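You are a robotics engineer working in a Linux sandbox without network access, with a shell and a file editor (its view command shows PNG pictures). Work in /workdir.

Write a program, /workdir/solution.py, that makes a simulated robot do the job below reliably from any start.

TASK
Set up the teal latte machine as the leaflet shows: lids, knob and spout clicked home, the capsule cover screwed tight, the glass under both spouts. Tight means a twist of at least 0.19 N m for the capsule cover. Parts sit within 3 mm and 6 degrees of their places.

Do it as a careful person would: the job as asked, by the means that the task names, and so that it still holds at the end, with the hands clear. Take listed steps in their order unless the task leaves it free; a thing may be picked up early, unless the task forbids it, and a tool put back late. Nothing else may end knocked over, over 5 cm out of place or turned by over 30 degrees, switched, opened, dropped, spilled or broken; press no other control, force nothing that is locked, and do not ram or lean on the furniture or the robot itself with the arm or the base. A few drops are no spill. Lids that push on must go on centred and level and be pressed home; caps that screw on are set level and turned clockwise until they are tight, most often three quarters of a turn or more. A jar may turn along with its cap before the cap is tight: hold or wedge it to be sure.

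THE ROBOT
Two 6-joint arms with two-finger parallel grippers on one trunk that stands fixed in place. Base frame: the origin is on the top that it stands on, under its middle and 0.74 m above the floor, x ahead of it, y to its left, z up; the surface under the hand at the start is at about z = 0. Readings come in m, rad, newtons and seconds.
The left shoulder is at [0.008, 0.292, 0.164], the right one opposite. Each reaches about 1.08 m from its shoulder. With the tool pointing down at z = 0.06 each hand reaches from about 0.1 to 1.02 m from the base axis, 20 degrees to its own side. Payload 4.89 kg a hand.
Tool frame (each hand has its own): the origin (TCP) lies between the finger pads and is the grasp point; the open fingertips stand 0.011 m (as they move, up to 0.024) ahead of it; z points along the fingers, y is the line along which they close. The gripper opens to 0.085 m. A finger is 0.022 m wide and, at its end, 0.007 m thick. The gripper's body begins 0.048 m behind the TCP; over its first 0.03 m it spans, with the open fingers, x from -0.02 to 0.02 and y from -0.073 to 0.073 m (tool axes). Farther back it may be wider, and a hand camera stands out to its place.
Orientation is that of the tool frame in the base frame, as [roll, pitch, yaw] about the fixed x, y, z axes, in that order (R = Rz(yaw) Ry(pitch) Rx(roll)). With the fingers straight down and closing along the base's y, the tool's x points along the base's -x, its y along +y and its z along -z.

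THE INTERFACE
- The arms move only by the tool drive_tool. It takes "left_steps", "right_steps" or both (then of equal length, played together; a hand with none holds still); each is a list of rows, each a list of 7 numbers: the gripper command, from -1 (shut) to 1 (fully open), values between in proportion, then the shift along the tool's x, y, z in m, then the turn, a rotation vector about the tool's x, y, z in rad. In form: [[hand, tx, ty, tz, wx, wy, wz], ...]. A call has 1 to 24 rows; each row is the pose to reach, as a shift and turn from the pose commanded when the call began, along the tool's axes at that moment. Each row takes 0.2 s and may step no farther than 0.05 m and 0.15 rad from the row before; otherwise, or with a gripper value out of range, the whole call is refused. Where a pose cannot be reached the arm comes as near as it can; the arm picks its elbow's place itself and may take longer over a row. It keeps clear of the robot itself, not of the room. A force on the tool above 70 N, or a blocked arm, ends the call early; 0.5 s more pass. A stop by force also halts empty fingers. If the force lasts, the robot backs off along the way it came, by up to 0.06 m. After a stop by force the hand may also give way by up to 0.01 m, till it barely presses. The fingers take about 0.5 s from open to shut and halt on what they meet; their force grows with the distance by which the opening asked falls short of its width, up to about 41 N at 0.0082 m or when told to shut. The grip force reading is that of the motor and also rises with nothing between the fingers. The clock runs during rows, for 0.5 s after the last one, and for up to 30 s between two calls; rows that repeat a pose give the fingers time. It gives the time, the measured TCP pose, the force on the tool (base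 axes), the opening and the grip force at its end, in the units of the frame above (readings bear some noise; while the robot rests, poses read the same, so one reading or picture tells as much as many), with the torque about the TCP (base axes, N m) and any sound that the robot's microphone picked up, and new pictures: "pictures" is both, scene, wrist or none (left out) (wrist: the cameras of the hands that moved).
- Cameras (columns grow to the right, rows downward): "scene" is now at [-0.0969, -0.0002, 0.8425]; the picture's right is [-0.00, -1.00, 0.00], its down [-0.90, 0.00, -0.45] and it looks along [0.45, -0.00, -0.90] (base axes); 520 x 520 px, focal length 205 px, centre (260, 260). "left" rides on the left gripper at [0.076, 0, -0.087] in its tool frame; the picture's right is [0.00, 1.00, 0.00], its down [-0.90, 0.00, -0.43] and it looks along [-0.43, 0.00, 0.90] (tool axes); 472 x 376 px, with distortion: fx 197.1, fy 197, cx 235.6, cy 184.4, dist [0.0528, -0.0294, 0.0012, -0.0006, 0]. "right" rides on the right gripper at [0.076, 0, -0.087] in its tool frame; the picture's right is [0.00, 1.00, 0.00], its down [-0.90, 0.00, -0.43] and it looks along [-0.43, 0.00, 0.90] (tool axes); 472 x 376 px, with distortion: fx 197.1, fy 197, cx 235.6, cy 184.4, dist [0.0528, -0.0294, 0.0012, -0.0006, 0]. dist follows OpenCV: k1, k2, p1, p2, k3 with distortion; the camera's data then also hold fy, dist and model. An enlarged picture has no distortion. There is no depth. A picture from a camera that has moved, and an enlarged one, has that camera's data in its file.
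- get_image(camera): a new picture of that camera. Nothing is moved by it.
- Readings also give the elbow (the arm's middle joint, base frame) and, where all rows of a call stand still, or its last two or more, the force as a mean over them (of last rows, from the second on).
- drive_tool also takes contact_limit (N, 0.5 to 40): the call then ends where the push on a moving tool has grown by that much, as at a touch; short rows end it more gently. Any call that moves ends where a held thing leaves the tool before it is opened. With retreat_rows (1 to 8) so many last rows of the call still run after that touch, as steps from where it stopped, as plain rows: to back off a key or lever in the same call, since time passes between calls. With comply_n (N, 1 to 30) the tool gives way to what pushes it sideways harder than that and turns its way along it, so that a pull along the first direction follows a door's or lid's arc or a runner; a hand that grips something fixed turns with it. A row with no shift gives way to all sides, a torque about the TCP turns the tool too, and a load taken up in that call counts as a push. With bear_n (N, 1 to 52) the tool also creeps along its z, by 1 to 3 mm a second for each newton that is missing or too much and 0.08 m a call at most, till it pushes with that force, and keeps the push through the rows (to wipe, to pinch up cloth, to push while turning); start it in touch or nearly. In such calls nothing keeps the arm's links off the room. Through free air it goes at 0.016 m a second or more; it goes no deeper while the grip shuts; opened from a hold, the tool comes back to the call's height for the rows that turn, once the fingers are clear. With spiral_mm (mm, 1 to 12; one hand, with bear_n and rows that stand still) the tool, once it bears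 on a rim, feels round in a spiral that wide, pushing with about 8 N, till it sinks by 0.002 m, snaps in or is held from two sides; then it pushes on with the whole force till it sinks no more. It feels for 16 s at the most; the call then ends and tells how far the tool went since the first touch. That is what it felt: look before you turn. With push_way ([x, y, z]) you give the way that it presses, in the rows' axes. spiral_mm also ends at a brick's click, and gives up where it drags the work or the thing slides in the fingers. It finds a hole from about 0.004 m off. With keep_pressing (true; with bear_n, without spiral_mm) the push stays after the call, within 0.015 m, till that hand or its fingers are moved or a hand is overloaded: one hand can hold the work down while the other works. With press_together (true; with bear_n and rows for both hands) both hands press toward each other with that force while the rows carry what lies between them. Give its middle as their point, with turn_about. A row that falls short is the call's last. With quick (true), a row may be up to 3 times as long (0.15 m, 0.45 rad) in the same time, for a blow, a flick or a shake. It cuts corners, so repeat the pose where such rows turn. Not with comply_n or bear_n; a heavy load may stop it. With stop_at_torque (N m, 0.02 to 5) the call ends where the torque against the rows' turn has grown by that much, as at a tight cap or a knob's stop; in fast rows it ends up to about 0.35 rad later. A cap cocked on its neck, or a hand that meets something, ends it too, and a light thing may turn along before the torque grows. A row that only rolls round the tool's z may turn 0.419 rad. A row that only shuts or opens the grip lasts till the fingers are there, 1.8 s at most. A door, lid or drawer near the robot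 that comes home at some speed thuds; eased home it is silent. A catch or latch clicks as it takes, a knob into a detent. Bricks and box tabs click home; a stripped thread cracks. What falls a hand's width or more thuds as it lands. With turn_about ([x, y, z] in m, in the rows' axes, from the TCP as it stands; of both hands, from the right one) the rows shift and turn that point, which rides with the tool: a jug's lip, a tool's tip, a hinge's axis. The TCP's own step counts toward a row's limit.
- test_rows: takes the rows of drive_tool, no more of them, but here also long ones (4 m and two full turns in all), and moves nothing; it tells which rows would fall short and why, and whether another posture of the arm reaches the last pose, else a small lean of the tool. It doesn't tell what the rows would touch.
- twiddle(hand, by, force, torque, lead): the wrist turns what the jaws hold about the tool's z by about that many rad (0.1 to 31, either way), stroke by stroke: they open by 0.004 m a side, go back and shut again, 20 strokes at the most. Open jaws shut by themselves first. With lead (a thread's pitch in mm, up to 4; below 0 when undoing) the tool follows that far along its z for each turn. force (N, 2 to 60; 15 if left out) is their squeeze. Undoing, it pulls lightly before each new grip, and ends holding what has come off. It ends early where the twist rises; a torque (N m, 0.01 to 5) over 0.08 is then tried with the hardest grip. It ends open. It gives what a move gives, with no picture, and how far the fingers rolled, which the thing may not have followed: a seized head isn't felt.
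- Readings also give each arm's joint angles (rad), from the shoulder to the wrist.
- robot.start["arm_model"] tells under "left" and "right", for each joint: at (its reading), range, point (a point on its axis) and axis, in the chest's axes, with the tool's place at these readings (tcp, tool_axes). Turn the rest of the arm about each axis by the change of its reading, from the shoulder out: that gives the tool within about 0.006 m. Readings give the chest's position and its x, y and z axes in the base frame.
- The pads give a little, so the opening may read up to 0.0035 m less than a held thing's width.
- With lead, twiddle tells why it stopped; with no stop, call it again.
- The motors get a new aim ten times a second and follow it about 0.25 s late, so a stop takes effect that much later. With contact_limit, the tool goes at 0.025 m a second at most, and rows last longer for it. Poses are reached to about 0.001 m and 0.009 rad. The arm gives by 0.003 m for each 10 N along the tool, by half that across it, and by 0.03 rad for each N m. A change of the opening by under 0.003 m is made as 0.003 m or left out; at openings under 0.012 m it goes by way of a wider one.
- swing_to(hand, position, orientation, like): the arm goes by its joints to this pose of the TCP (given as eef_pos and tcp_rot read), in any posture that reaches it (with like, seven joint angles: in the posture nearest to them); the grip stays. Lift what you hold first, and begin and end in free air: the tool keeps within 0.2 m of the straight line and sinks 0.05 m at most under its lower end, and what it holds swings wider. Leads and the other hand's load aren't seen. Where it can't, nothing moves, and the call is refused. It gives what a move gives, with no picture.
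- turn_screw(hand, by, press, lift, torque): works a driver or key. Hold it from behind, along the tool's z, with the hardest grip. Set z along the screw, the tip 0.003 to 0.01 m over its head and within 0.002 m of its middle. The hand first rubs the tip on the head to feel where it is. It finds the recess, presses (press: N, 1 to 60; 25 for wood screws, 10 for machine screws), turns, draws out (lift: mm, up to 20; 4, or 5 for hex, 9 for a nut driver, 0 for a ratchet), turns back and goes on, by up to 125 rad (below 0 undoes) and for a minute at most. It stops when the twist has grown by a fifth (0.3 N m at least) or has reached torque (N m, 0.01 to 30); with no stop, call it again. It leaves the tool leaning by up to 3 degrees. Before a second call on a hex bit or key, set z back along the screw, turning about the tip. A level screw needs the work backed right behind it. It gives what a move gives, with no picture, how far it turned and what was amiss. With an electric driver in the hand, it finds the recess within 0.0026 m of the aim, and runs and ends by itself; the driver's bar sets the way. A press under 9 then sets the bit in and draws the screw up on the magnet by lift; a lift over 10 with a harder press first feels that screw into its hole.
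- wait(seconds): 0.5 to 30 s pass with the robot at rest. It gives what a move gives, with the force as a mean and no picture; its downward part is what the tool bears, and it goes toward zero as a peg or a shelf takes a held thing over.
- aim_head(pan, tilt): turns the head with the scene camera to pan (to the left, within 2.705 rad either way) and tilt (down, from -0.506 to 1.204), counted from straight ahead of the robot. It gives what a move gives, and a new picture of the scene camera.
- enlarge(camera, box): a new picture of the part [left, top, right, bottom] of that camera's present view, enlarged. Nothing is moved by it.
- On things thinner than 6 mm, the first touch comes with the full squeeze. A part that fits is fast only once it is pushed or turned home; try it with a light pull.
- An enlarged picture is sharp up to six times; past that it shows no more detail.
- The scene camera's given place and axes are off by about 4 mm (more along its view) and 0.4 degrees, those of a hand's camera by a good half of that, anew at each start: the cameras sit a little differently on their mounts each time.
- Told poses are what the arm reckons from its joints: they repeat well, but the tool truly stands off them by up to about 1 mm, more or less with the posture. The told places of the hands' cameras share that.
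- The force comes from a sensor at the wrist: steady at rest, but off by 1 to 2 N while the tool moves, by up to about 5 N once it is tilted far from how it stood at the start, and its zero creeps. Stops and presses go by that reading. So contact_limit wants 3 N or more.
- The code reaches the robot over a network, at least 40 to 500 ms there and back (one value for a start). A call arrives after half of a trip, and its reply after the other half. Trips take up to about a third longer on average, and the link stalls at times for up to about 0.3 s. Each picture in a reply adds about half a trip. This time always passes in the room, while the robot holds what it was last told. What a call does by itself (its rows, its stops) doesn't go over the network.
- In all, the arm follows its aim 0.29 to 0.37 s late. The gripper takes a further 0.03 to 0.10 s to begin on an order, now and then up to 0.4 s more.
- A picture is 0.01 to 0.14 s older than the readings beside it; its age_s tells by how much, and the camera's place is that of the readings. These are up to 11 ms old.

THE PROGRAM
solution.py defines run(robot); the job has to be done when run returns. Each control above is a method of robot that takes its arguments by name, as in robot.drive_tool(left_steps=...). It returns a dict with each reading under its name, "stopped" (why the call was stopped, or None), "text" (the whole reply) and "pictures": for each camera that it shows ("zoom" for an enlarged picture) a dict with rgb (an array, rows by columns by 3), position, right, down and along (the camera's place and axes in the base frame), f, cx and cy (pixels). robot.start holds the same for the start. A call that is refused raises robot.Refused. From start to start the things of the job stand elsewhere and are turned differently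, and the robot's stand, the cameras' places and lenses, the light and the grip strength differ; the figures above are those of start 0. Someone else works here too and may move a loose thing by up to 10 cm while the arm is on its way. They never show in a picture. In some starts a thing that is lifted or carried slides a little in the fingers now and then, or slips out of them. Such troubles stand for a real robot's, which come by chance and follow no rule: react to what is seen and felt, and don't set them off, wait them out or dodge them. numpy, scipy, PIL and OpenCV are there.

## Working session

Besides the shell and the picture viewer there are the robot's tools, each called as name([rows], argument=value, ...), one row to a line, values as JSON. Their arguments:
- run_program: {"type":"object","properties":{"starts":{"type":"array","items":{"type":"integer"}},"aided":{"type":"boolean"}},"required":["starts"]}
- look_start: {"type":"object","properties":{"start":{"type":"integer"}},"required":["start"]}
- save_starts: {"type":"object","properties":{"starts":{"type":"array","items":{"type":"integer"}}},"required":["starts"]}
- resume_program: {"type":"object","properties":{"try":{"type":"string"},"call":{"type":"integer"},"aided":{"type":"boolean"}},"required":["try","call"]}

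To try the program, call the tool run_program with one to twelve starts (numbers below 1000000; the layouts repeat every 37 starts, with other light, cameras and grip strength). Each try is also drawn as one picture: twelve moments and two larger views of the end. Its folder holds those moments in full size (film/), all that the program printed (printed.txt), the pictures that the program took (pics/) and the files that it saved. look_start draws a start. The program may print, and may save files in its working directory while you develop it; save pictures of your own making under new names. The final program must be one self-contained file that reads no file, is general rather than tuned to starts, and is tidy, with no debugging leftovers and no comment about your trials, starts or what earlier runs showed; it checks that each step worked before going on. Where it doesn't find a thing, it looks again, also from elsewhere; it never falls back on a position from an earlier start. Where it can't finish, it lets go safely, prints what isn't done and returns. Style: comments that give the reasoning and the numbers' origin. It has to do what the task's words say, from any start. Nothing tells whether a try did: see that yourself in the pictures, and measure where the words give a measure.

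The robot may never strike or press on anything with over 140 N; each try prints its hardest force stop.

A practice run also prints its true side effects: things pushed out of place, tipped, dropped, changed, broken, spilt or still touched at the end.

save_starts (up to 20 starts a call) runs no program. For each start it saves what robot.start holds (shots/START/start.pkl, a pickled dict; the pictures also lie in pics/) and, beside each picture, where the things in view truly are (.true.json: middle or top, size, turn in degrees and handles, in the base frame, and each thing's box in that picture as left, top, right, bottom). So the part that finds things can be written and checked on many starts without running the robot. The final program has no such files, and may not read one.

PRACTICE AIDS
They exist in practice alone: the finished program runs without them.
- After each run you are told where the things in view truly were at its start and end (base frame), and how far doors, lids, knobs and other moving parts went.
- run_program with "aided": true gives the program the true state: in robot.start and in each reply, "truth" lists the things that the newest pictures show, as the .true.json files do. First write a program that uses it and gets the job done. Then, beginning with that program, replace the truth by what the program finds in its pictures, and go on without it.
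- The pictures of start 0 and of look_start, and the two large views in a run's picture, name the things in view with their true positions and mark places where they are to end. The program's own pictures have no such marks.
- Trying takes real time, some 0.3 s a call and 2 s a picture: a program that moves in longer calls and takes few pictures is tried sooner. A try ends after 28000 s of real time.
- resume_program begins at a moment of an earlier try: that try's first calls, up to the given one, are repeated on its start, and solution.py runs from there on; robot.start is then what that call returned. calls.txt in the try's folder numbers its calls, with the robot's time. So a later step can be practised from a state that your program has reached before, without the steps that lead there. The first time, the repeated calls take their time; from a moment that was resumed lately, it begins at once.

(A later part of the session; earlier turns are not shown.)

View /workdir/pics/m.png

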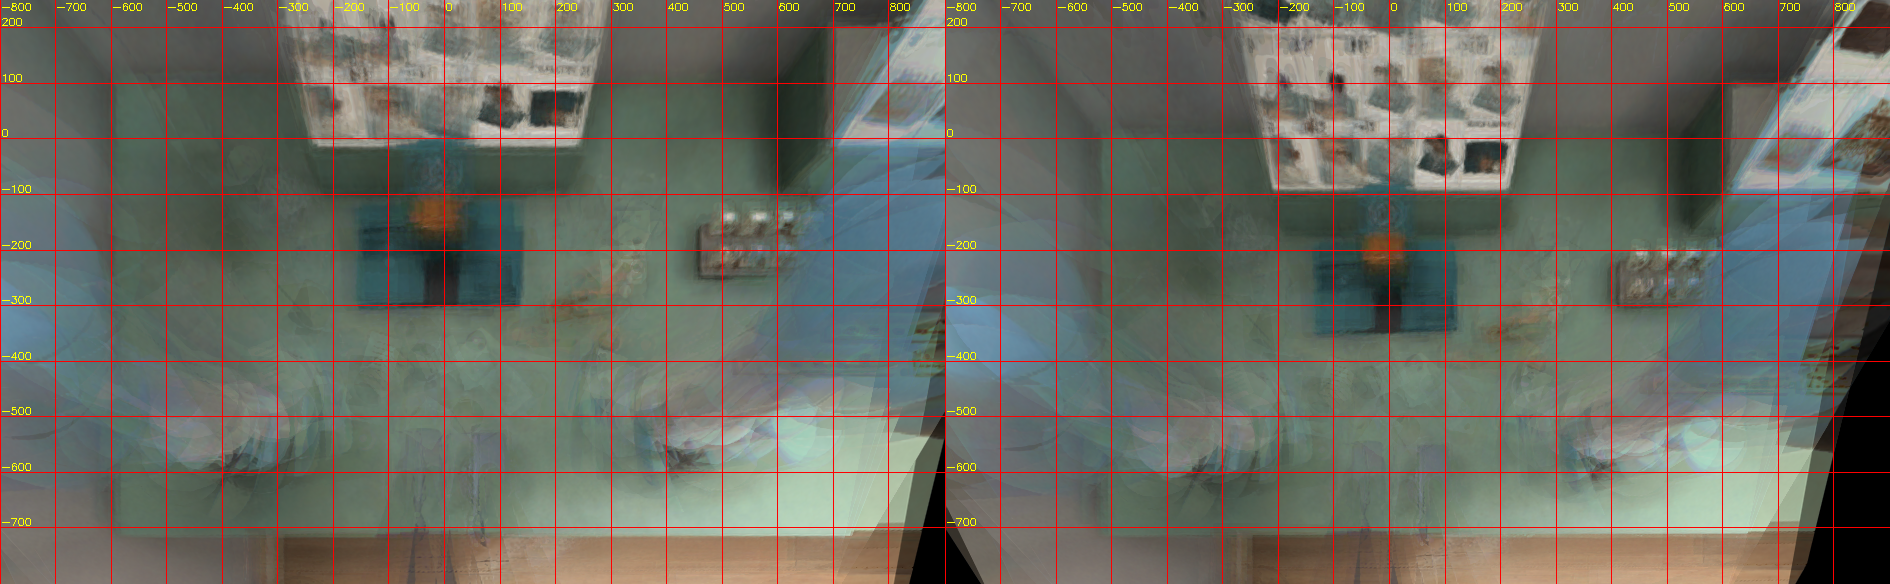

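```bash
cd /workdir && ls -la . src tools dev runs && cat src/a_geom.py src/b_shape.py src/d_view.py
```

```text
.:
total 48
drwxr-xr-x  9 agent agent 4096 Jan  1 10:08 .
drwxr-xr-x 22 root  root  4096 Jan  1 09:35 ..
drwxr-xr-x  2 agent agent 4096 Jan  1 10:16 dev
drwxr-xr-x  2 agent agent 4096 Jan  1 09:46 pics
drwxr-xr-x  6 agent agent 4096 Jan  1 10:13 runs
drwxr-xr-x 14 agent agent 4096 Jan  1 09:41 shots
-rw-r--r--  1 agent agent 5705 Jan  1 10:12 solution.py
drwxr-xr-x  2 agent agent 4096 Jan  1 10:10 src
drwxr-xr-x  3 agent agent 4096 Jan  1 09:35 start0
drwxr-xr-x  2 agent agent 4096 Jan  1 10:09 tools

dev:
total 48
drwxr-xr-x 2 agent agent 4096 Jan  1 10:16 .
drwxr-xr-x 9 agent agent 4096 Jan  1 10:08 ..
-rw-r--r-- 1 agent agent 1233 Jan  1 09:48 e1.py
-rw-r--r-- 1 agent agent 3240 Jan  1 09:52 e2.py
-rw-r--r-- 1 agent agent 2483 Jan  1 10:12 e3.py
-rw-r--r-- 1 agent agent 2911 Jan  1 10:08 m1.py
-rw-r--r-- 1 agent agent 2567 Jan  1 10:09 m2.py
-rw-r--r-- 1 agent agent 4090 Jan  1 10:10 m3.py
-rw-r--r-- 1 agent agent 1043 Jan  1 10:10 m4.py
-rw-r--r-- 1 agent agent 2190 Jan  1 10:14 m5.py
-rw-r--r-- 1 agent agent 1461 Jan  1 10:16 m6.py
-rw-r--r-- 1 agent agent 3222 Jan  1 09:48 xlib.py

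runs:
total 24
drwxr-xr-x 6 agent agent 4096 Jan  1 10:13 .
drwxr-xr-x 9 agent agent 4096 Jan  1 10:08 ..
drwxr-xr-x 4 agent agent 4096 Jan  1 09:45 002_start5
drwxr-xr-x 4 agent agent 4096 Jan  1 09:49 003_start5
drwxr-xr-x 4 agent agent 4096 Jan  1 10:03 004_start5
drwxr-xr-x 4 agent agent 4096 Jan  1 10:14 005_start6

src:
total 28
drwxr-xr-x 2 agent agent 4096 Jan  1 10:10 .
drwxr-xr-x 9 agent agent 4096 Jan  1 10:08 ..
-rw-r--r-- 1 agent agent 1437 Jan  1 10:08 a_geom.py
-rw-r--r-- 1 agent agent 5200 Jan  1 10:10 b_shape.py
-rw-r--r-- 1 agent agent 7224 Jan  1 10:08 d_view.py

tools:
total 28
drwxr-xr-x 2 agent agent 4096 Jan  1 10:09 .
drwxr-xr-x 9 agent agent 4096 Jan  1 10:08 ..
-rw-r--r-- 1 agent agent 1738 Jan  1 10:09 dims.py
-rw-r--r-- 1 agent agent  693 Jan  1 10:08 dv.py
-rw-r--r-- 1 agent agent  776 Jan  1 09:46 mont.py
-rw-r--r-- 1 agent agent  476 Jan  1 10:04 showlog.py
-rw-r--r-- 1 agent agent 2204 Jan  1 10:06 tri.py
import itertools
import math

import cv2
import numpy as np
from scipy.spatial.transform import Rotation

MM = 1e-3
DEG = math.pi / 180
UP = np.array([0., 0., 1.])


# ------------------------------------------------------------------ poses
# A pose is a 4 x 4 matrix; lengths are in m, angles in rad.

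def shift(x=0., y=0., z=0.):
    T = np.eye(4)
    T[:3, 3] = x, y, z
    return T


def turn(x=0., y=0., z=0.):
    """The pose that turns by this rotation vector."""
    T = np.eye(4)
    T[:3, :3] = cv2.Rodrigues(np.array([x, y, z], float))[0]
    return T


def nudge(v):
    """Shift v[:3] and rotation vector v[3:] as one pose."""
    return shift(*v[:3]) @ turn(*v[3:6])


def standing(x, y, yaw, z=0.):
    return shift(x, y, z) @ turn(z=yaw)


def inv(T):
    U = np.eye(4)
    U[:3, :3] = T[:3, :3].T
    U[:3, 3] = -T[:3, :3].T @ T[:3, 3]
    return U


def apply(T, points):
    return np.asarray(points, float) @ T[:3, :3].T + T[:3, 3]


def rotvec(T):
    return Rotation.from_matrix(T[:3, :3]).as_rotvec()


def yaw_of(T):
    return math.atan2(T[1, 0], T[0, 0])


def lean_of(T):
    """Angle between a pose's z and the vertical."""
    return math.acos(min(1., max(-1., T[2, 2])))


def wrap(angle, period=2 * math.pi):
    return (angle + period / 2) % period - period / 2


def norm(v):
    return float(np.linalg.norm(v))


def unit(v):
    return v / np.maximum(np.linalg.norm(v, axis=-1, keepdims=True), 1e-12)


# ----------------------------------------------------------------- shapes

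def rounded(a, b, r, facets):
    """Corners, anticlockwise, of a rectangle of half sizes a, b with corner radius r."""
    r = max(r, 1e-4)
    steps = np.linspace(0, 1, facets + 1) if facets else np.array([.5])
    out = []
    for quarter, (sx, sy) in enumerate(((1, 1), (-1, 1), (-1, -1), (1, -1))):
        t = (quarter + steps) * math.pi / 2
        out.append(np.c_[sx * (a - r) + r * np.cos(t), sy * (b - r) + r * np.sin(t)])
    return np.vstack(out)


class Shape:
    """The edges of a thing as a camera sees them, and the convex solids that hide edges.

    Sizes are given in mm. Each edge sample has a point, a tangent and the normals of
    the two faces that meet there. A crease shows if either face is turned to the
    camera; any other edge only where it is the outline. 'tone' tells, where it is
    known, whether the left of the tangent (seen from above) is the lighter side.
    """
    SPACING = 2.5

    def __init__(self, clear=False):
        self.clear = clear
        self.samples = np.zeros((0, 15))
        self.solids = []

    def _edges(self, starts, ends, normals_a, normals_b, crease, at, tone=0):
        rows = []
        for p, q, a, b, sharp in zip(starts, ends, normals_a, normals_b, crease):
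            length = norm(q - p)
            if length < .2:
                continue
            count = max(1, round(length / self.SPACING))
            turned = at[:3, :3] @ np.c_[(q - p) / length, a, b]
            for k in range(count):
                point = apply(at, (p + (q - p) * (k + .5) / count) * MM)
                rows.append([*point, *turned.T.ravel(), sharp, tone, min(1., length / self.SPACING)])
        if rows:
            self.samples = np.vstack([self.samples, rows])

    def body(self, a, b, r, levels, at=(0, 0), frame=None, edges=True, sharp_above=50):
        """A convex body: a rounded rectangle, drawn in by an inset at each level (z, inset)."""
        at = (np.eye(4) if frame is None else frame) @ shift(at[0] * MM, at[1] * MM)
        facets = 10 if r == a == b else 3 if r else 0
        rings = [np.c_[rounded(a - d, b - d, r - d, facets), np.full(4 * facets + 4, z)]
                 for z, d in levels]
        if r == a == b:
            rings = [np.delete(ring, np.s_[facets::facets + 1], 0) for ring in rings]
        side = unit(np.roll(rings[0], -1, 0) - rings[0])
        up = np.tile(UP, (len(side), 1))
        faces = [-up] + [unit(np.cross(side, hi - lo)) for lo, hi in zip(rings, rings[1:])] + [up]
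        planes = np.vstack([np.c_[n, -(n * ring).sum(1) * MM] for n, ring in zip(faces[1:-1], rings)]
                           + [[0, 0, -1, levels[0][0] * MM], [0, 0, 1, -levels[-1][0] * MM]])
        if not self.clear:
            self.solids.append(planes @ inv(at))
        if not edges:
            return self
        limit = math.cos(sharp_above * DEG)
        for ring, below, above in zip(rings, faces, faces[1:]):
            self._edges(ring, np.roll(ring, -1, 0), below, above, (below * above).sum(1) < limit, at)
        for lo, hi, face in zip(rings, rings[1:], faces[1:]):
            before = np.roll(face, 1, 0)
            self._edges(lo, hi, before, face, (before * face).sum(1) < limit, at)
        return self

    def box(self, a, b, z0, z1, at=(0, 0), **more):
        return self.body(a, b, 0, [(z0, 0), (z1, 0)], at, **more)

    def drum(self, r, levels, at=(0, 0), **more):
        return self.body(r, r, r, levels, at, **more)

    def mark(self, a, b, r, z, at=(0, 0), tone=0):
        """A closed line on a face that looks up; tone +1 if it is lighter inside, -1 if darker."""
        ring = rounded(a, b, r, 10 if r == a == b else 3 if r else 0)
        return self.line(np.vstack([ring, ring[:1]]) + at, z, tone)

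    def ring(self, r, z, at=(0, 0), tone=0):
        return self.mark(r, r, r, z, at, tone)

    def line(self, corners, z, tone=0):
        points = np.c_[corners, np.full(len(corners), z)].astype(float)
        up = np.tile(UP, (len(points) - 1, 1))
        self._edges(points[:-1], points[1:], up, up, np.ones(len(up)), np.eye(4), tone)
        return self

    def shown(self, eye):
        """Which samples show from this point of the shape's own frame."""
        s = self.samples
        sight = eye - s[:, :3]
        a, b = (s[:, 6:9] * sight).sum(1) > 0, (s[:, 9:12] * sight).sum(1) > 0
        mask = np.where(s[:, 12] > 0, a | b | self.clear, a != b)
        mask[mask] = ~self.hides(s[mask, :3], eye, -.3 * MM)
        return mask

    def hides(self, points, eye, grow):
        """Which points lie behind the solids, when these are grown by so much."""
        hidden = np.zeros(len(points), bool)
        for planes in self.solids:
            start = points @ planes[:, :3].T + (planes[:, 3] - grow)
            end = planes[:, :3] @ eye + planes[:, 3] - grow
            with np.errstate(divide='ignore', invalid='ignore'):
                t = start / (start - end)
            enter = np.where(start > 0, np.where(end < 0, t, 2.), 0.).max(1)
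            leave = np.where((end > 0) & (start <= 0), t, 1.).min(1)
            hidden |= enter < leave
        return hidden


# ----------------------------------------------------- pictures and fitting

class View:
    """One undistorted picture with its camera.

    'told' is the camera's pose as the robot gives it; 'mount' (shared by all views of
    that camera) holds the correction for how it really sits. 'screens' lists the
    (shape, pose) pairs that may hide things in this picture.
    """

    def __init__(self, picture, mount, screens=()):
        rgb = picture['rgb']
        self.f, self.centre = picture['f'], np.array([picture['cx'], picture['cy']]) - .5
        if 'dist' in picture:
            K = np.array([[self.f, 0, self.centre[0]], [0, self.f, self.centre[1]], [0, 0, 1]])
            rgb = cv2.undistort(rgb, K, np.array(picture['dist'], float))
        self.rgb = rgb
        self.size = np.array(rgb.shape[1::-1])
        axes = np.array([picture['right'], picture['down'], picture['along']], float).T
        self.told = shift(*picture['position'])
        self.told[:3, :3] = Rotation.from_matrix(axes).as_matrix()
        self.mount, self.screens = mount, list(screens)
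        self._slopes = {}

    @property
    def pose(self):
        return self.told @ nudge(self.mount)

    def pixels(self, in_camera):
        return in_camera[..., :2] / np.maximum(in_camera[..., 2:], 1e-3) * self.f + self.centre

    def project(self, points):
        return self.pixels(apply(inv(self.pose), points))

    def inside(self, pixels, border=3):
        return ((pixels > border) & (pixels < self.size - 1 - border)).all(-1)

    def slopes(self, blur):
        """Colour gradients (x and y for r, g, b) at this blur, in units of their own grain."""
        if blur not in self._slopes:
            # The logarithm makes an edge equally strong in light and in shade.
            image = cv2.GaussianBlur(np.log(self.rgb.astype(np.float32) + 25), (0, 0), blur)
            both = np.dstack([cv2.Sobel(image, -1, 1, 0), cv2.Sobel(image, -1, 0, 1)])
            grain = np.percentile(np.linalg.norm(both[::3, ::3], axis=2), 35)
            self._slopes[blur] = both / max(grain, .02 / blur)
        return self._slopes[blur]

    def response(self, pixels, normals, tone, blur):
        """How strong an edge across these normals is at these pixels (rows by columns)."""
        g = cv2.remap(self.slopes(blur), pixels.astype(np.float32), None, cv2.INTER_LINEAR)
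        nx, ny = normals[..., :1], normals[..., 1:]
        across = g[..., :3] * nx + g[..., 3:] * ny
        along = g[..., 3:] * nx - g[..., :3] * ny
        strength = np.sqrt(np.maximum((across ** 2 - 2 * along ** 2).sum(-1), 0))
        return np.where(tone * across.sum(-1) < 0, 0, strength)

    def edges(self, shape, seen, screens=None):
        """The samples of a shape that show here, with their pixels and normals in the picture.

        'seen' is the shape's pose in the camera's frame.
        """
        s = shape.samples[shape.shown(np.linalg.inv(seen)[:3, 3])]
        in_camera = apply(seen, s[:, :3])
        pixels = self.pixels(in_camera)
        step = self.pixels(apply(seen, s[:, :3] + 1e-4 * s[:, 3:6])) - pixels
        # An edge that runs towards the camera is foreshortened, and counts for less.
        share = np.minimum(np.linalg.norm(step, axis=1) * in_camera[:, 2] / self.f / 1e-4, 1)
        keep = self.inside(pixels) & (in_camera[:, 2] > .03) & (share > .25)
        for screen, pose in self.screens if screens is None else screens:
            if screen is not shape and keep.any():
                there = inv(pose) @ self.pose
                keep[keep] = ~screen.hides(apply(there, in_camera[keep]), there[:3, 3], 1.2 * MM)
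        normals = unit(step[keep])[:, ::-1] * (1, -1)
        return s[keep], pixels[keep], normals, in_camera[keep, 2], (share * s[:, 14])[keep]


def firmness(strength):
    """0 for grain, towards 1 for any true edge: strong edges must not outvote faint ones."""
    return strength ** 2 / (strength ** 2 + 9)


def match(view, shape, seen, reach):
    """Pair each edge sample with the likeliest edge of the picture within reach (m) of it."""
    s, pixels, normals, depth, weight = view.edges(shape, seen)
    if len(s) < 4:
        return None
    scale = view.f / np.median(depth)
    span = max(2.5, reach * scale)
    offsets = np.linspace(-span, span, 2 * min(30, int(2 * span)) + 1)
    probe = pixels[:, None] + normals[:, None] * offsets[:, None]
    strength = view.response(probe, normals[:, None], s[:, 13:14], 1.2 if span < 12 else 2.)
    left, middle, right = strength[:, :-2], strength[:, 1:-1], strength[:, 2:]
    merit = ((middle >= left) & (middle > right)) * firmness(middle) * middle ** .25
    merit = merit * np.exp(-(offsets[1:-1] / span) ** 2 * 1.5)
    row, best = np.arange(len(s)), merit.argmax(1)
    a, b, c = left[row, best], middle[row, best], right[row, best]
    peak = np.clip((a - c) / np.minimum(2 * (a - 2 * b + c), -1e-6), -.5, .5)
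    offset = offsets[best + 1] + peak * (offsets[1] - offsets[0])
    return dict(points=s[:, :3], normals=normals, found=pixels + normals * offset[:, None],
                metres=depth / view.f, full=weight, offset=offset,
                weight=weight * firmness(b) * (merit[row, best] > 0))


def fit(terms, start, spread, reaches=(4, 2.5, 1.5, 1, .7, .7)):
    """Move the parameters till the shapes' edges lie on those of the pictures.

    terms: (view, shape, function from the parameters to the shape's pose in the camera's
    frame). spread: how far each parameter is expected to be from its start. reaches: the
    shrinking search width, in mm. Gives the parameters, the share of the edges that were
    met, and the standard errors.
    """
    start, spread = np.array(start, float), np.array(spread, float)
    x = start.copy()
    error = spread
    for reach in reaches:
        pairs = [(view, seen, match(view, shape, seen(x), reach * MM)) for view, shape, seen in terms]
        pairs = [pair for pair in pairs if pair[2]]
        if not pairs:
            return x, 0., spread

        def gaps(x):
            return np.concatenate([((view.pixels(apply(seen(x), m['points'])) - m['found'])
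                                    * m['normals']).sum(1) * m['metres'] for view, seen, m in pairs])

        weight, full, metres = (np.concatenate([m[key] for _, _, m in pairs])
                                for key in ('weight', 'full', 'metres'))
        gap = gaps(x)
        slope = np.array([(gaps(x + step) - gap) / 1e-3 for step in np.diag(spread * 1e-3)]).T
        # Neighbouring samples err together, hence the generous 0.6 mm for each.
        noise = np.maximum(.6 * MM, metres)
        here, change = (x - start) / spread, np.zeros(len(x))
        for _ in range(6):
            width = np.maximum(reach * .3 * MM, .6 * metres)
            w = weight / (1 + ((gap + slope @ change) / width) ** 2) ** 2 / noise ** 2
            normal = slope.T @ (slope * w[:, None]) + np.eye(len(x))
            change = -np.linalg.solve(normal, slope.T @ (w * gap) + here)
        x = x + change * spread
        error = np.sqrt(np.diag(np.linalg.inv(normal))) * spread
    met = np.exp(-(gaps(x) / np.maximum(.7 * MM, 1.3 * metres)) ** 2)
    return x, float((weight * met).sum() / full.sum()), error
```

```bash
cd /workdir; cat tools/dv.py dev/xlib.py tools/showlog.py tools/mont.py
```

```text
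import sys,pickle,glob,os
sys.path.insert(0,'/workdir/tools')
for _f in sorted(glob.glob('/workdir/src/*.py')):
    exec(compile(open(_f).read(),_f,'exec'))
from mont import mont
from PIL import Image
np.set_printoptions(precision=2,suppress=True,linewidth=170)
def draw(view,items,scale=1,label='',reach=None):
    im=cv2.resize(view.rgb,None,fx=scale,fy=scale,interpolation=cv2.INTER_CUBIC).copy()
    for shape,seen in items:
        s,px,n,d,w=view.edges(shape,seen)
        for p in px:
            cv2.circle(im,tuple(np.round(((p+.5)*scale-.5)*8).astype(int)),6,(255,0,0),-1,cv2.LINE_AA,3)
    cv2.putText(im,label,(3,12),0,.42,(255,255,0),1,cv2.LINE_AA)
    return Image.fromarray(im)
import numpy as np, pickle, math
from scipy.spatial.transform import Rotation as Rot
def rz(a): return Rot.from_euler('z',a).as_matrix()
def ry(a): return Rot.from_euler('y',a).as_matrix()
def rx(a): return Rot.from_euler('x',a).as_matrix()
DOWN=np.diag([-1.,1.,-1.])
def tool(yaw=0., tilt=0.):
    return rz(math.radians(yaw))@ry(-math.radians(tilt))@DOWN
class X:
    def __init__(s,robot):
        s.r=robot; s.last=dict(robot.start); s.grip={'left':1.,'right':1.}; s.log=[]; s.truth={}
        s.take(robot.start)
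    def take(s,r):
        s.last.update({k:v for k,v in r.items()})
        for t in r.get('truth',[]) or []: s.truth[t['name']]=t
        return r
    def pose(s,h): return np.array(s.last[h+'_eef_pos']), Rot.from_euler('xyz',s.last[h+'_tcp_rot']).as_matrix()
    def move(s,h,p,R=None,grip=None,step=0.045,rstep=0.14,hold=0,quiet=False,**kw):
        p=np.array(p,float)
        if grip is not None: s.grip[h]=grip
        while True:
            p0,R0=s.pose(h)
            if R is None: R=R0
            d=R0.T@(p-p0); w=Rot.from_matrix(R0.T@R).as_rotvec()
            n=max(1,int(math.ceil(max(np.linalg.norm(d)/step,np.linalg.norm(w)/rstep))))
            m=min(n,24-hold)
            rows=[[s.grip[h],*map(float,d*k/n),*map(float,w*k/n)] for k in range(1,m+1)]
            rows+=[rows[-1]]*hold
            r=s.take(s.r.drive_tool(**{h+'_steps':rows},**kw))
            if r['stopped'] or m==n: break
        p1,R1=s.pose(h)
        if not quiet or r['stopped']:
            print(f"t={r['time']:.1f} {h} ->{np.round(p,4)} err {np.round((p1-p)*1000,1)} rot {np.round(np.degrees(Rot.from_matrix(R1@R.T).as_rotvec()),2)} F {r[h+'_contact_force']} M {r[h+'_moment']} w {r[h+'_gripper_width']} ff {r[h+'_finger_force']} stop={r['stopped']}", s.extra(r))
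        return r
    def extra(s,r):
        return [l for l in r['text'].split('\n') if not l.startswith(('left_','right_','time','chest','head pan'))]
    def rec(s,r,h,tag):
        for c,p in r['pictures'].items():
            s.log.append(dict(p,cam=h,kind=c,tag=tag,pose=s.pose(h) if h!='scene' else None,truth=dict(s.truth),width=s.last.get(h+'_gripper_width')))
    def pic(s,h,tag=''):
        r=s.take(s.r.get_image(camera=h)); s.rec(r,h,tag); return r['pictures'][h]
    def campose(s,h):
        p,R=s.pose(h)
        C=np.array([[0,1,0],[-0.9022,0,-0.4312],[-0.4312,0,0.9022]]).T
        return p+R@[0.0753,0,-0.0873], R@C
    def zoom(s,h,pt,half,tag=''):
        if h=='scene':
            P=s.scene; c=P['position']; A=np.array([P['right'],P['down'],P['along']]).T; f,cx,cy=P['f'],260,260; asp=1; W=H=520
        else:
            c,A=s.campose(h); f,cx,cy=197.1,235.6,184.4; asp=376/472; W,H=472,376
        q=A.T@(np.array(pt)-c); u=cx+f*q[0]/q[2]; v=cy+f*q[1]/q[2]; hh=f*half/q[2]; hw=hh/asp
        box=[max(0,u-hw),max(0,v-hh),min(W,u+hw),min(H,v+hh)]
        r=s.take(s.r.enlarge(camera=h,box=[int(round(b)) for b in box])); s.rec(r,h,tag)
        return r['pictures']['zoom']
    def lookat(s,h,pt,dist,yaw,tilt):
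        R=tool(yaw,tilt)
        p=np.array(pt)-R@np.array([-0.4312,0,0.9022])*dist-R@[0.0753,0,-0.0873]
        return s.move(h,p,R)
    def save(s,name='log.pkl'):
        pickle.dump(s.log,open(name,'wb'))
import sys,pickle,re
from PIL import Image, ImageDraw
sys.path.insert(0,'tools')
from mont import mont
L=pickle.load(open(sys.argv[1],'rb')); pat=sys.argv[2]; cols=int(sys.argv[3]) if len(sys.argv)>3 else 4; size=int(sys.argv[4]) if len(sys.argv)>4 else None
ims=[]
for i,p in enumerate(L):
    if re.search(pat,p['tag']):
        im=Image.fromarray(p['rgb']); ImageDraw.Draw(im).text((3,3),f"{i} {p['tag']}",fill=(255,255,0)); ims.append(im)
mont(ims,'pics/m.png',cols,size)
import sys
from PIL import Image, ImageDraw
def mont(files, out, cols=3, size=None, label=True):
    ims=[Image.open(f).convert('RGB') if isinstance(f,str) else f for f in files]
    if size: ims=[i.resize((size,int(i.height*size/i.width)),Image.LANCZOS) for i in ims]
    w=max(i.width for i in ims); h=max(i.height for i in ims)
    rows=(len(ims)+cols-1)//cols
    W=Image.new('RGB',(w*cols,h*rows))
    d=ImageDraw.Draw(W)
    for k,i in enumerate(ims):
        W.paste(i,(w*(k%cols),h*(k//cols)))
        if label and isinstance(files[k],str): d.text((w*(k%cols)+3,h*(k//cols)+3),files[k].split('/')[-1][:-4],fill=(255,255,0))
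    W.save(out)
if __name__=='__main__':
    cols=int(sys.argv[1]); size=int(sys.argv[2])
    mont(sys.argv[3:],'pics/m.png',cols,size or None)
```

```bash
cd /workdir && ls shots/0 shots/0/pics runs/004_start5 | head -60; python3 tools/mont.py 4 480 $(for i in 0 1 2 3 4 5 6 7 8 9 10 11; do ls shots/$i/pics/*scene.png; done); cat dev/e2.py; cat dev/m3.py dev/m5.py
```

```text
runs/004_start5:
calls.txt
film
film.png
log.pkl
pics
printed.txt
solution.py

shots/0:
pics
start.pkl

shots/0/pics:
000_left.json
000_left.png
000_left.true.json
000_right.json
000_right.png
000_right.true.json
000_scene.json
000_scene.png
000_scene.true.json
def tip(w): return 0.024-0.0572*(1-math.sqrt(1-((w/2-0.005)/0.0572)**2))
def G(w): return float(np.clip(w/0.0425-1,-1,1))
def wrap(a,p=180): return (a+p/2)%p-p/2
def run(robot):
    x=X(robot); x.scene=robot.start['pictures']['scene']
    x.extra=lambda r:[l for l in r['text'].split('\n') if not l.startswith(('left','right','time','chest','head pan'))]
    T=dict(x.truth)
    x.move('left',[0.33,0.3,0.33],tool(0)); x.move('right',[0.33,-0.3,0.33],tool(0))
    # fingertip reach at several openings
    x.move('left',[0.26,0.2,0.05],tool(0))
    for w in (0.085,0.07,0.056,0.04,0.028,0.012,0.0):
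        x.move('left',[0.26,0.2,tip(w)+0.008],tool(0),grip=G(w),hold=3)
        r=x.move('left',[0.26,0.2,tip(w)-0.006],tool(0),contact_limit=4,step=0.001)
        print('TIP',w,r['left_gripper_width'],r['left_eef_pos'],r['left_contact_force'],tip(w))
        x.move('left',[0.26,0.2,0.035],tool(0))
    x.move('left',[0.26,0.2,0.3],tool(0),grip=1)
    jobs=[('left','small drip tray',0.056,0.008,90),('left','drip grid',0.056,0.006,90),('left','tall water tank',0.054,0.115,0),
      ('left','water tank lid',0.01,0.016,0),('left','capsule cover',0.01,0.036,0),
      ('right','short milk container',0.054,0.075,0),('right','frothing lid',0.055,0.016,0),('right','suction tube',0.016,0.121,0),
      ('right','milk spout',0.014,0.042,0),('right','froth knob',0.028,0.010,None),('right','purple coffee capsule',0.025,0.012,None)]
    for h,n,w,tz,dy in jobs:
        o='right' if h=='left' else 'left'; sg=1 if h=='left' else -1
        t=T[n]; c=np.array(t['centre']); yaw=0 if dy is None else wrap(t['yaw']+dy)
        print('=====',n,t,yaw)
        x.move(o,[0.33,-sg*0.33,0.33],tool(0))
        top=t['foot_top_z'][1]; half=max(t['size'])*0.7+0.005
        if n=='milk spout':
            a=math.radians(t['yaw']); c=c+0.024*np.array([math.cos(a),math.sin(a),0])
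        x.move(h,[c[0],c[1],0.3],tool(yaw))
        x.move(h,[c[0],c[1],top+0.1],tool(yaw))
        x.zoom(h,t['centre'],half,n+':top')
        x.move(h,[c[0],c[1],top+0.04],tool(yaw))
        x.zoom(h,t['centre'],half,n+':top')
        x.move(h,[c[0],c[1],top+0.04],tool(yaw),grip=G(w+0.02),hold=2)
        z=tz+tip(w)
        x.move(h,[c[0],c[1],z+0.008],tool(yaw)); x.move(h,[c[0],c[1],z],tool(yaw))
        x.move(h,[c[0],c[1],z],tool(yaw),grip=G(w-0.004),hold=3)
        p0=x.pose(h)[0]
        x.move(h,[c[0],c[1],z+0.05],tool(yaw),step=0.015)
        x.move(h,[c[0],c[1],0.36],tool(yaw))
        S=np.array([0.28,sg*0.08,0.36]); off=np.array([0,0,z-t['centre'][2]])
        x.move(h,S,tool(0))
        x.pic(h,n+':held')
        x.lookat(o,S-off,0.22,sg*90,64.5)
        x.zoom(o,S-off,half,n+':side0')
        x.move(h,S,tool(90))
        x.zoom(o,S-off,half,n+':side90')
        R=rx(-sg*0.6)@tool(90)
        x.move(h,S,R)
        x.zoom(o,S+R[:,2]*off[2],half,n+':under')
        x.move(o,[0.33,-sg*0.33,0.33],tool(0))
        x.move(h,[c[0],c[1],0.36],tool(yaw))
        x.move(h,p0+[0,0,0.045],tool(yaw))
        x.move(h,p0+[0,0,0.03],tool(yaw))
        x.move(h,p0-[0,0,0.002],tool(yaw),contact_limit=5,step=0.004)
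        x.move(h,x.pose(h)[0],tool(yaw),grip=G(w+0.02),hold=3)
        x.move(h,[c[0],c[1],0.3],tool(yaw))
        x.grip[h]=1
        x.save()
exec(open('/workdir/tools/dv.py').read()); exec(open('/workdir/tools/dims.py').read())
L=pickle.load(open('runs/004_start5/log.pkl','rb'))
ml=np.array([-.22e-3,-.6e-3,2.2e-3,-.18*DEG,-.12*DEG,-.2*DEG]); mr=np.array([-2.4e-3,0,0,0,0,0])*0
def run(name,P,fixed,idx,show=(0,1),z0=0,dx=0):
    ps=[L[i] for i in idx]; t=ps[0]['truth'][name]
    V=[View(p,ml if p['cam']=='left' else mr) for p in ps]
    M=standing(*t['centre'][:2],t['yaw']*DEG,z0)@shift(dx)
    def pose_of(x,j,world): return M if world else inv(V[j].pose)@M@nudge(x[:6])
    print(name)
    x0=np.zeros(6); sp=[.003]*3+[.002,.002,.02]
    x0,q,e=fit([(V[j],s,lambda x,j=j:pose_of(x,j,False)) for j in range(len(V)) for s,c,_ in P.values()],x0,sp,(4,3,2))
    x,q,ims=dimfit(V,P,pose_of,x0,sp,fixed,show=show,out=None,scale=1.05); print(x[:3]*1e3,x[3:]/DEG,q); return ims
ims=[]
ims+=run('small drip tray',{'out':(Shape().body(28,37,4,[(0,1.2),(1.2,0),(23,0),(24,1)],sharp_above=100),(0,0,24),[]),'in':(Shape().mark(25,34,2,24),(0,0,24),[])},{'out':'xyzab','in':'z'},(0,1),(1,))
sl=Shape()
for k in range(6): sl.mark(20,2,0,14,(0,(k-2.5)*9.5),-1)
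ims+=run('drip grid',{'out':(Shape().box(28,37,6,14),(0,0,14),[]),'slots':(sl,(0,0,14),[])},{'out':'xyzab','slots':'z'},(6,7),(1,))
ims+=run('tall water tank',{'out':(Shape(True).mark(42.5,27,4,140,tone=1),(0,0,140),[]),'in':(Shape(True).mark(40,24.5,2,140,tone=-1),(0,0,140),[]),'body':(Shape(True).body(42.5,27,4,[(0,0),(140,0)],sharp_above=100),(0,0,0),[]),'floor':(Shape(True).mark(40,24.5,2,3),(0,0,3),[])},{'out':'xyzab','in':'z','body':'xyzab','floor':'z'},(12,13),(1,))
ims+=run('water tank lid',{'out':(Shape().body(43,27.5,2,[(6,1),(7,0),(11,0),(12,1)],sharp_above=100),(0,0,12),[]),'h':(Shape().body(22,6,2.5,[(12,0),(24.5,0),(26,1.5)],sharp_above=100),(0,0,26),[])},{'out':'xyzab','h':'z'},(18,19),(1,))
ims+=run('capsule cover',{'out':(Shape().drum(27.3,[(0,0),(32,0),(34,2)],sharp_above=100),(0,0,12),[Shape().box(22,5,34,46,edges=False)]),'top':(Shape().ring(25.3,34),(0,0,34),[Shape().box(22,5,34,46,edges=False)]),'h':(Shape().body(22,5,2,[(34,0),(45,0),(46,1)],sharp_above=100),(0,0,46),[])},{'out':'xyz','top':'z','h':'z'},(24,25),(1,))
ims+=run('short milk container',{'out':(Shape(True).mark(37.5,27,4,95,tone=1),(0,0,95),[]),'in':(Shape(True).mark(35,24.5,2,95,tone=-1),(0,0,95),[]),'body':(Shape(True).body(37.5,27,4,[(0,0),(95,0)],sharp_above=100),(0,0,0),[]),'floor':(Shape(True).mark(35,24.5,2,3),(0,0,3),[])},{'out':'xyzab','in':'z','body':'xyzab','floor':'z'},(30,31),(1,))
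ims+=run('frothing lid',{'out':(Shape().box(38,27.5,6,30),(0,0,30),[]),'so':(Shape().ring(8.3,30,(-27,-13),-1),(-27,-13,30),[]),'si':(Shape().ring(6,30,(-27,-13),1),(-27,-13,30),[]),'sh':(Shape().ring(4.8,30,(-27,-13),-1),(-27,-13,30),[]),'to':(Shape().ring(8.3,30,(15,4),-1),(15,4,30),[]),'ti':(Shape().ring(6,30,(15,4),1),(15,4,30),[]),'th':(Shape().ring(4.8,30,(15,4),-1),(15,4,30),[])},{'out':'xyzab','so':'z','si':'z','sh':'z','to':'z','ti':'z','th':'z'},(36,37),(1,))
ims+=run('suction tube',{'head':(Shape().drum(8,[(111,0),(125,0)]),(0,0,125),[]),'hole':(Shape().ring(2,125,tone=-1),(0,0,125),[]),'stem':(Shape().drum(4,[(30,0),(111,0)],sharp_above=100),(0,0,0),[Shape().drum(8,[(111,0),(125,0)],edges=False)])},{'head':'xyz','hole':'z','stem':'z'},(42,43),(1,),z0=.006)
ims+=run('froth knob',{'out':(Shape().drum(13.9,[(0,0),(20,0),(22,2)],sharp_above=100),(0,0,12),[]),'top':(Shape().ring(12,22),(0,0,22),[])},{'out':'xyzab','top':'z'},(54,55),(1,))
body=Shape().drum(15,[(1,0),(23.5,3),(26,5)],sharp_above=100)
ims+=run('purple coffee capsule',{'fl':(Shape().drum(18.5,[(0,0),(1,0)],sharp_above=100),(0,0,1),[body]),'body':(body,(0,0,1),[]),'top':(Shape().ring(10,26),(0,0,26),[])},{'fl':'xyzab','top':'z','body':'z'},(60,61),(1,))
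ims+=run('drying block',{'hi':(Shape().mark(37.5,20,0,36,(25,0)),(25,0,36),[]),'lo':(Shape().line([(-12.5,20),(-62.5,20),(-62.5,-20),(-12.5,-20)],27),(-37,0,27),[]),'hole':(Shape().ring(5,36,(47,0),-1),(47,0,36),[]),'hub':(Shape().ring(6.5,54,(-2,0)),(-2,0,54),[])},{'hi':'b','hole':'z'},(42,43,48,49),(1,3))
mont(ims,'pics/m.png',4)
exec(open('/workdir/tools/dv.py').read()); exec(open('/workdir/tools/dims.py').read())
from tri import tri,onz,ray
L=pickle.load(open('runs/005_start6/log.pkl','rb'))
a,b=L[3],L[5]
for k,(p,q) in {'bracket front top R':((1567-1416,153),(641-472,497-376)),'bracket front top L':((1583-1416,128),(683-472,470-376)),'pole foot':((1660-1416,160),(710-472,535-376)),'pole':((1700-1416,370),(722-472,700-376)),'knob':((1722-1416,190),(744-472,586-376)),'foot top':((1650-1416,62),(708-472,452-376))}.items():
    print(k,tri([(a,*p),(b,*q)])*1e3)
print('foot', onz(b,652-472,415-376,0)*1e3,onz(b,765-472,415-376,0)*1e3,onz(b,708-472,390-376,0)*1e3)
def ony(j,u,v,y):
    o,d=ray(j,u,v); return (o+d*(y-o[1])/d[1])*1e3
print('pole edges',ony(a,1641-1416,165,0),ony(a,1678-1416,155,0),ony(a,1688-1416,370,0),ony(a,1728-1416,370,0), 'bracket',ony(a,1566-1416,150,0),ony(a,1763-1416,170,0))
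c=L[2]; print('pole hi',ony(c,1255-944,330,0),ony(c,1272-944,330,0))
c=L[7]
for n,(u,v,y) in {'nozzle tip':(1667,557,.08),'nozzle L':(1657,560,.08),'nozzle R':(1677,560,.08),'collar':(1648,576,.08),'head bottom front':(1693,588,.046),'head top front':(1693,702,.046),'tower front':(1565,650,.0385)}.items():
    print(n,ony(c,u-1416,v-376,y)-[395,0,0])
p=L[8]; V=[View(p,np.zeros(6))]; M=standing(.239,.1,0)
def pose_of(x,j,world): return M if world else inv(V[j].pose)@M@nudge(x[:6])
P={'out':(Shape(True).ring(27.5,76,tone=1),(0,0,76),[]),'in':(Shape(True).ring(24.5,76,tone=-1),(0,0,76),[]),'body':(Shape(True).drum(27.5,[(0,4.5),(76,0)],sharp_above=120),(0,0,0),[]),'floor':(Shape(True).ring(20.5,8),(0,0,8),[])}
x0,q,e=fit([(V[0],s,lambda x:pose_of(x,0,False)) for s,c,_ in P.values()],np.zeros(6),[.003]*3+[.002]*3,(4,3,2))
x,q,ims=dimfit(V,P,pose_of,x0,[.003]*3+[.002]*3,{'out':'xyzab','in':'z','body':'xyzab','floor':'xy'},show=(0,),out=None,scale=1.5); print(x*1e3,q)
L4=pickle.load(open('runs/004_start5/log.pkl','rb'))
def boost(im):
    a=np.array(im).astype(float); return Image.fromarray(np.clip((a-np.median(a))*2.5+128,0,255).astype(np.uint8))
mont([boost(ims[0]),boost(Image.fromarray(L4[13]['rgb']).resize((708,564))),boost(Image.fromarray(L4[15]['rgb']).resize((708,564)))],'pics/m.png',3)
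```

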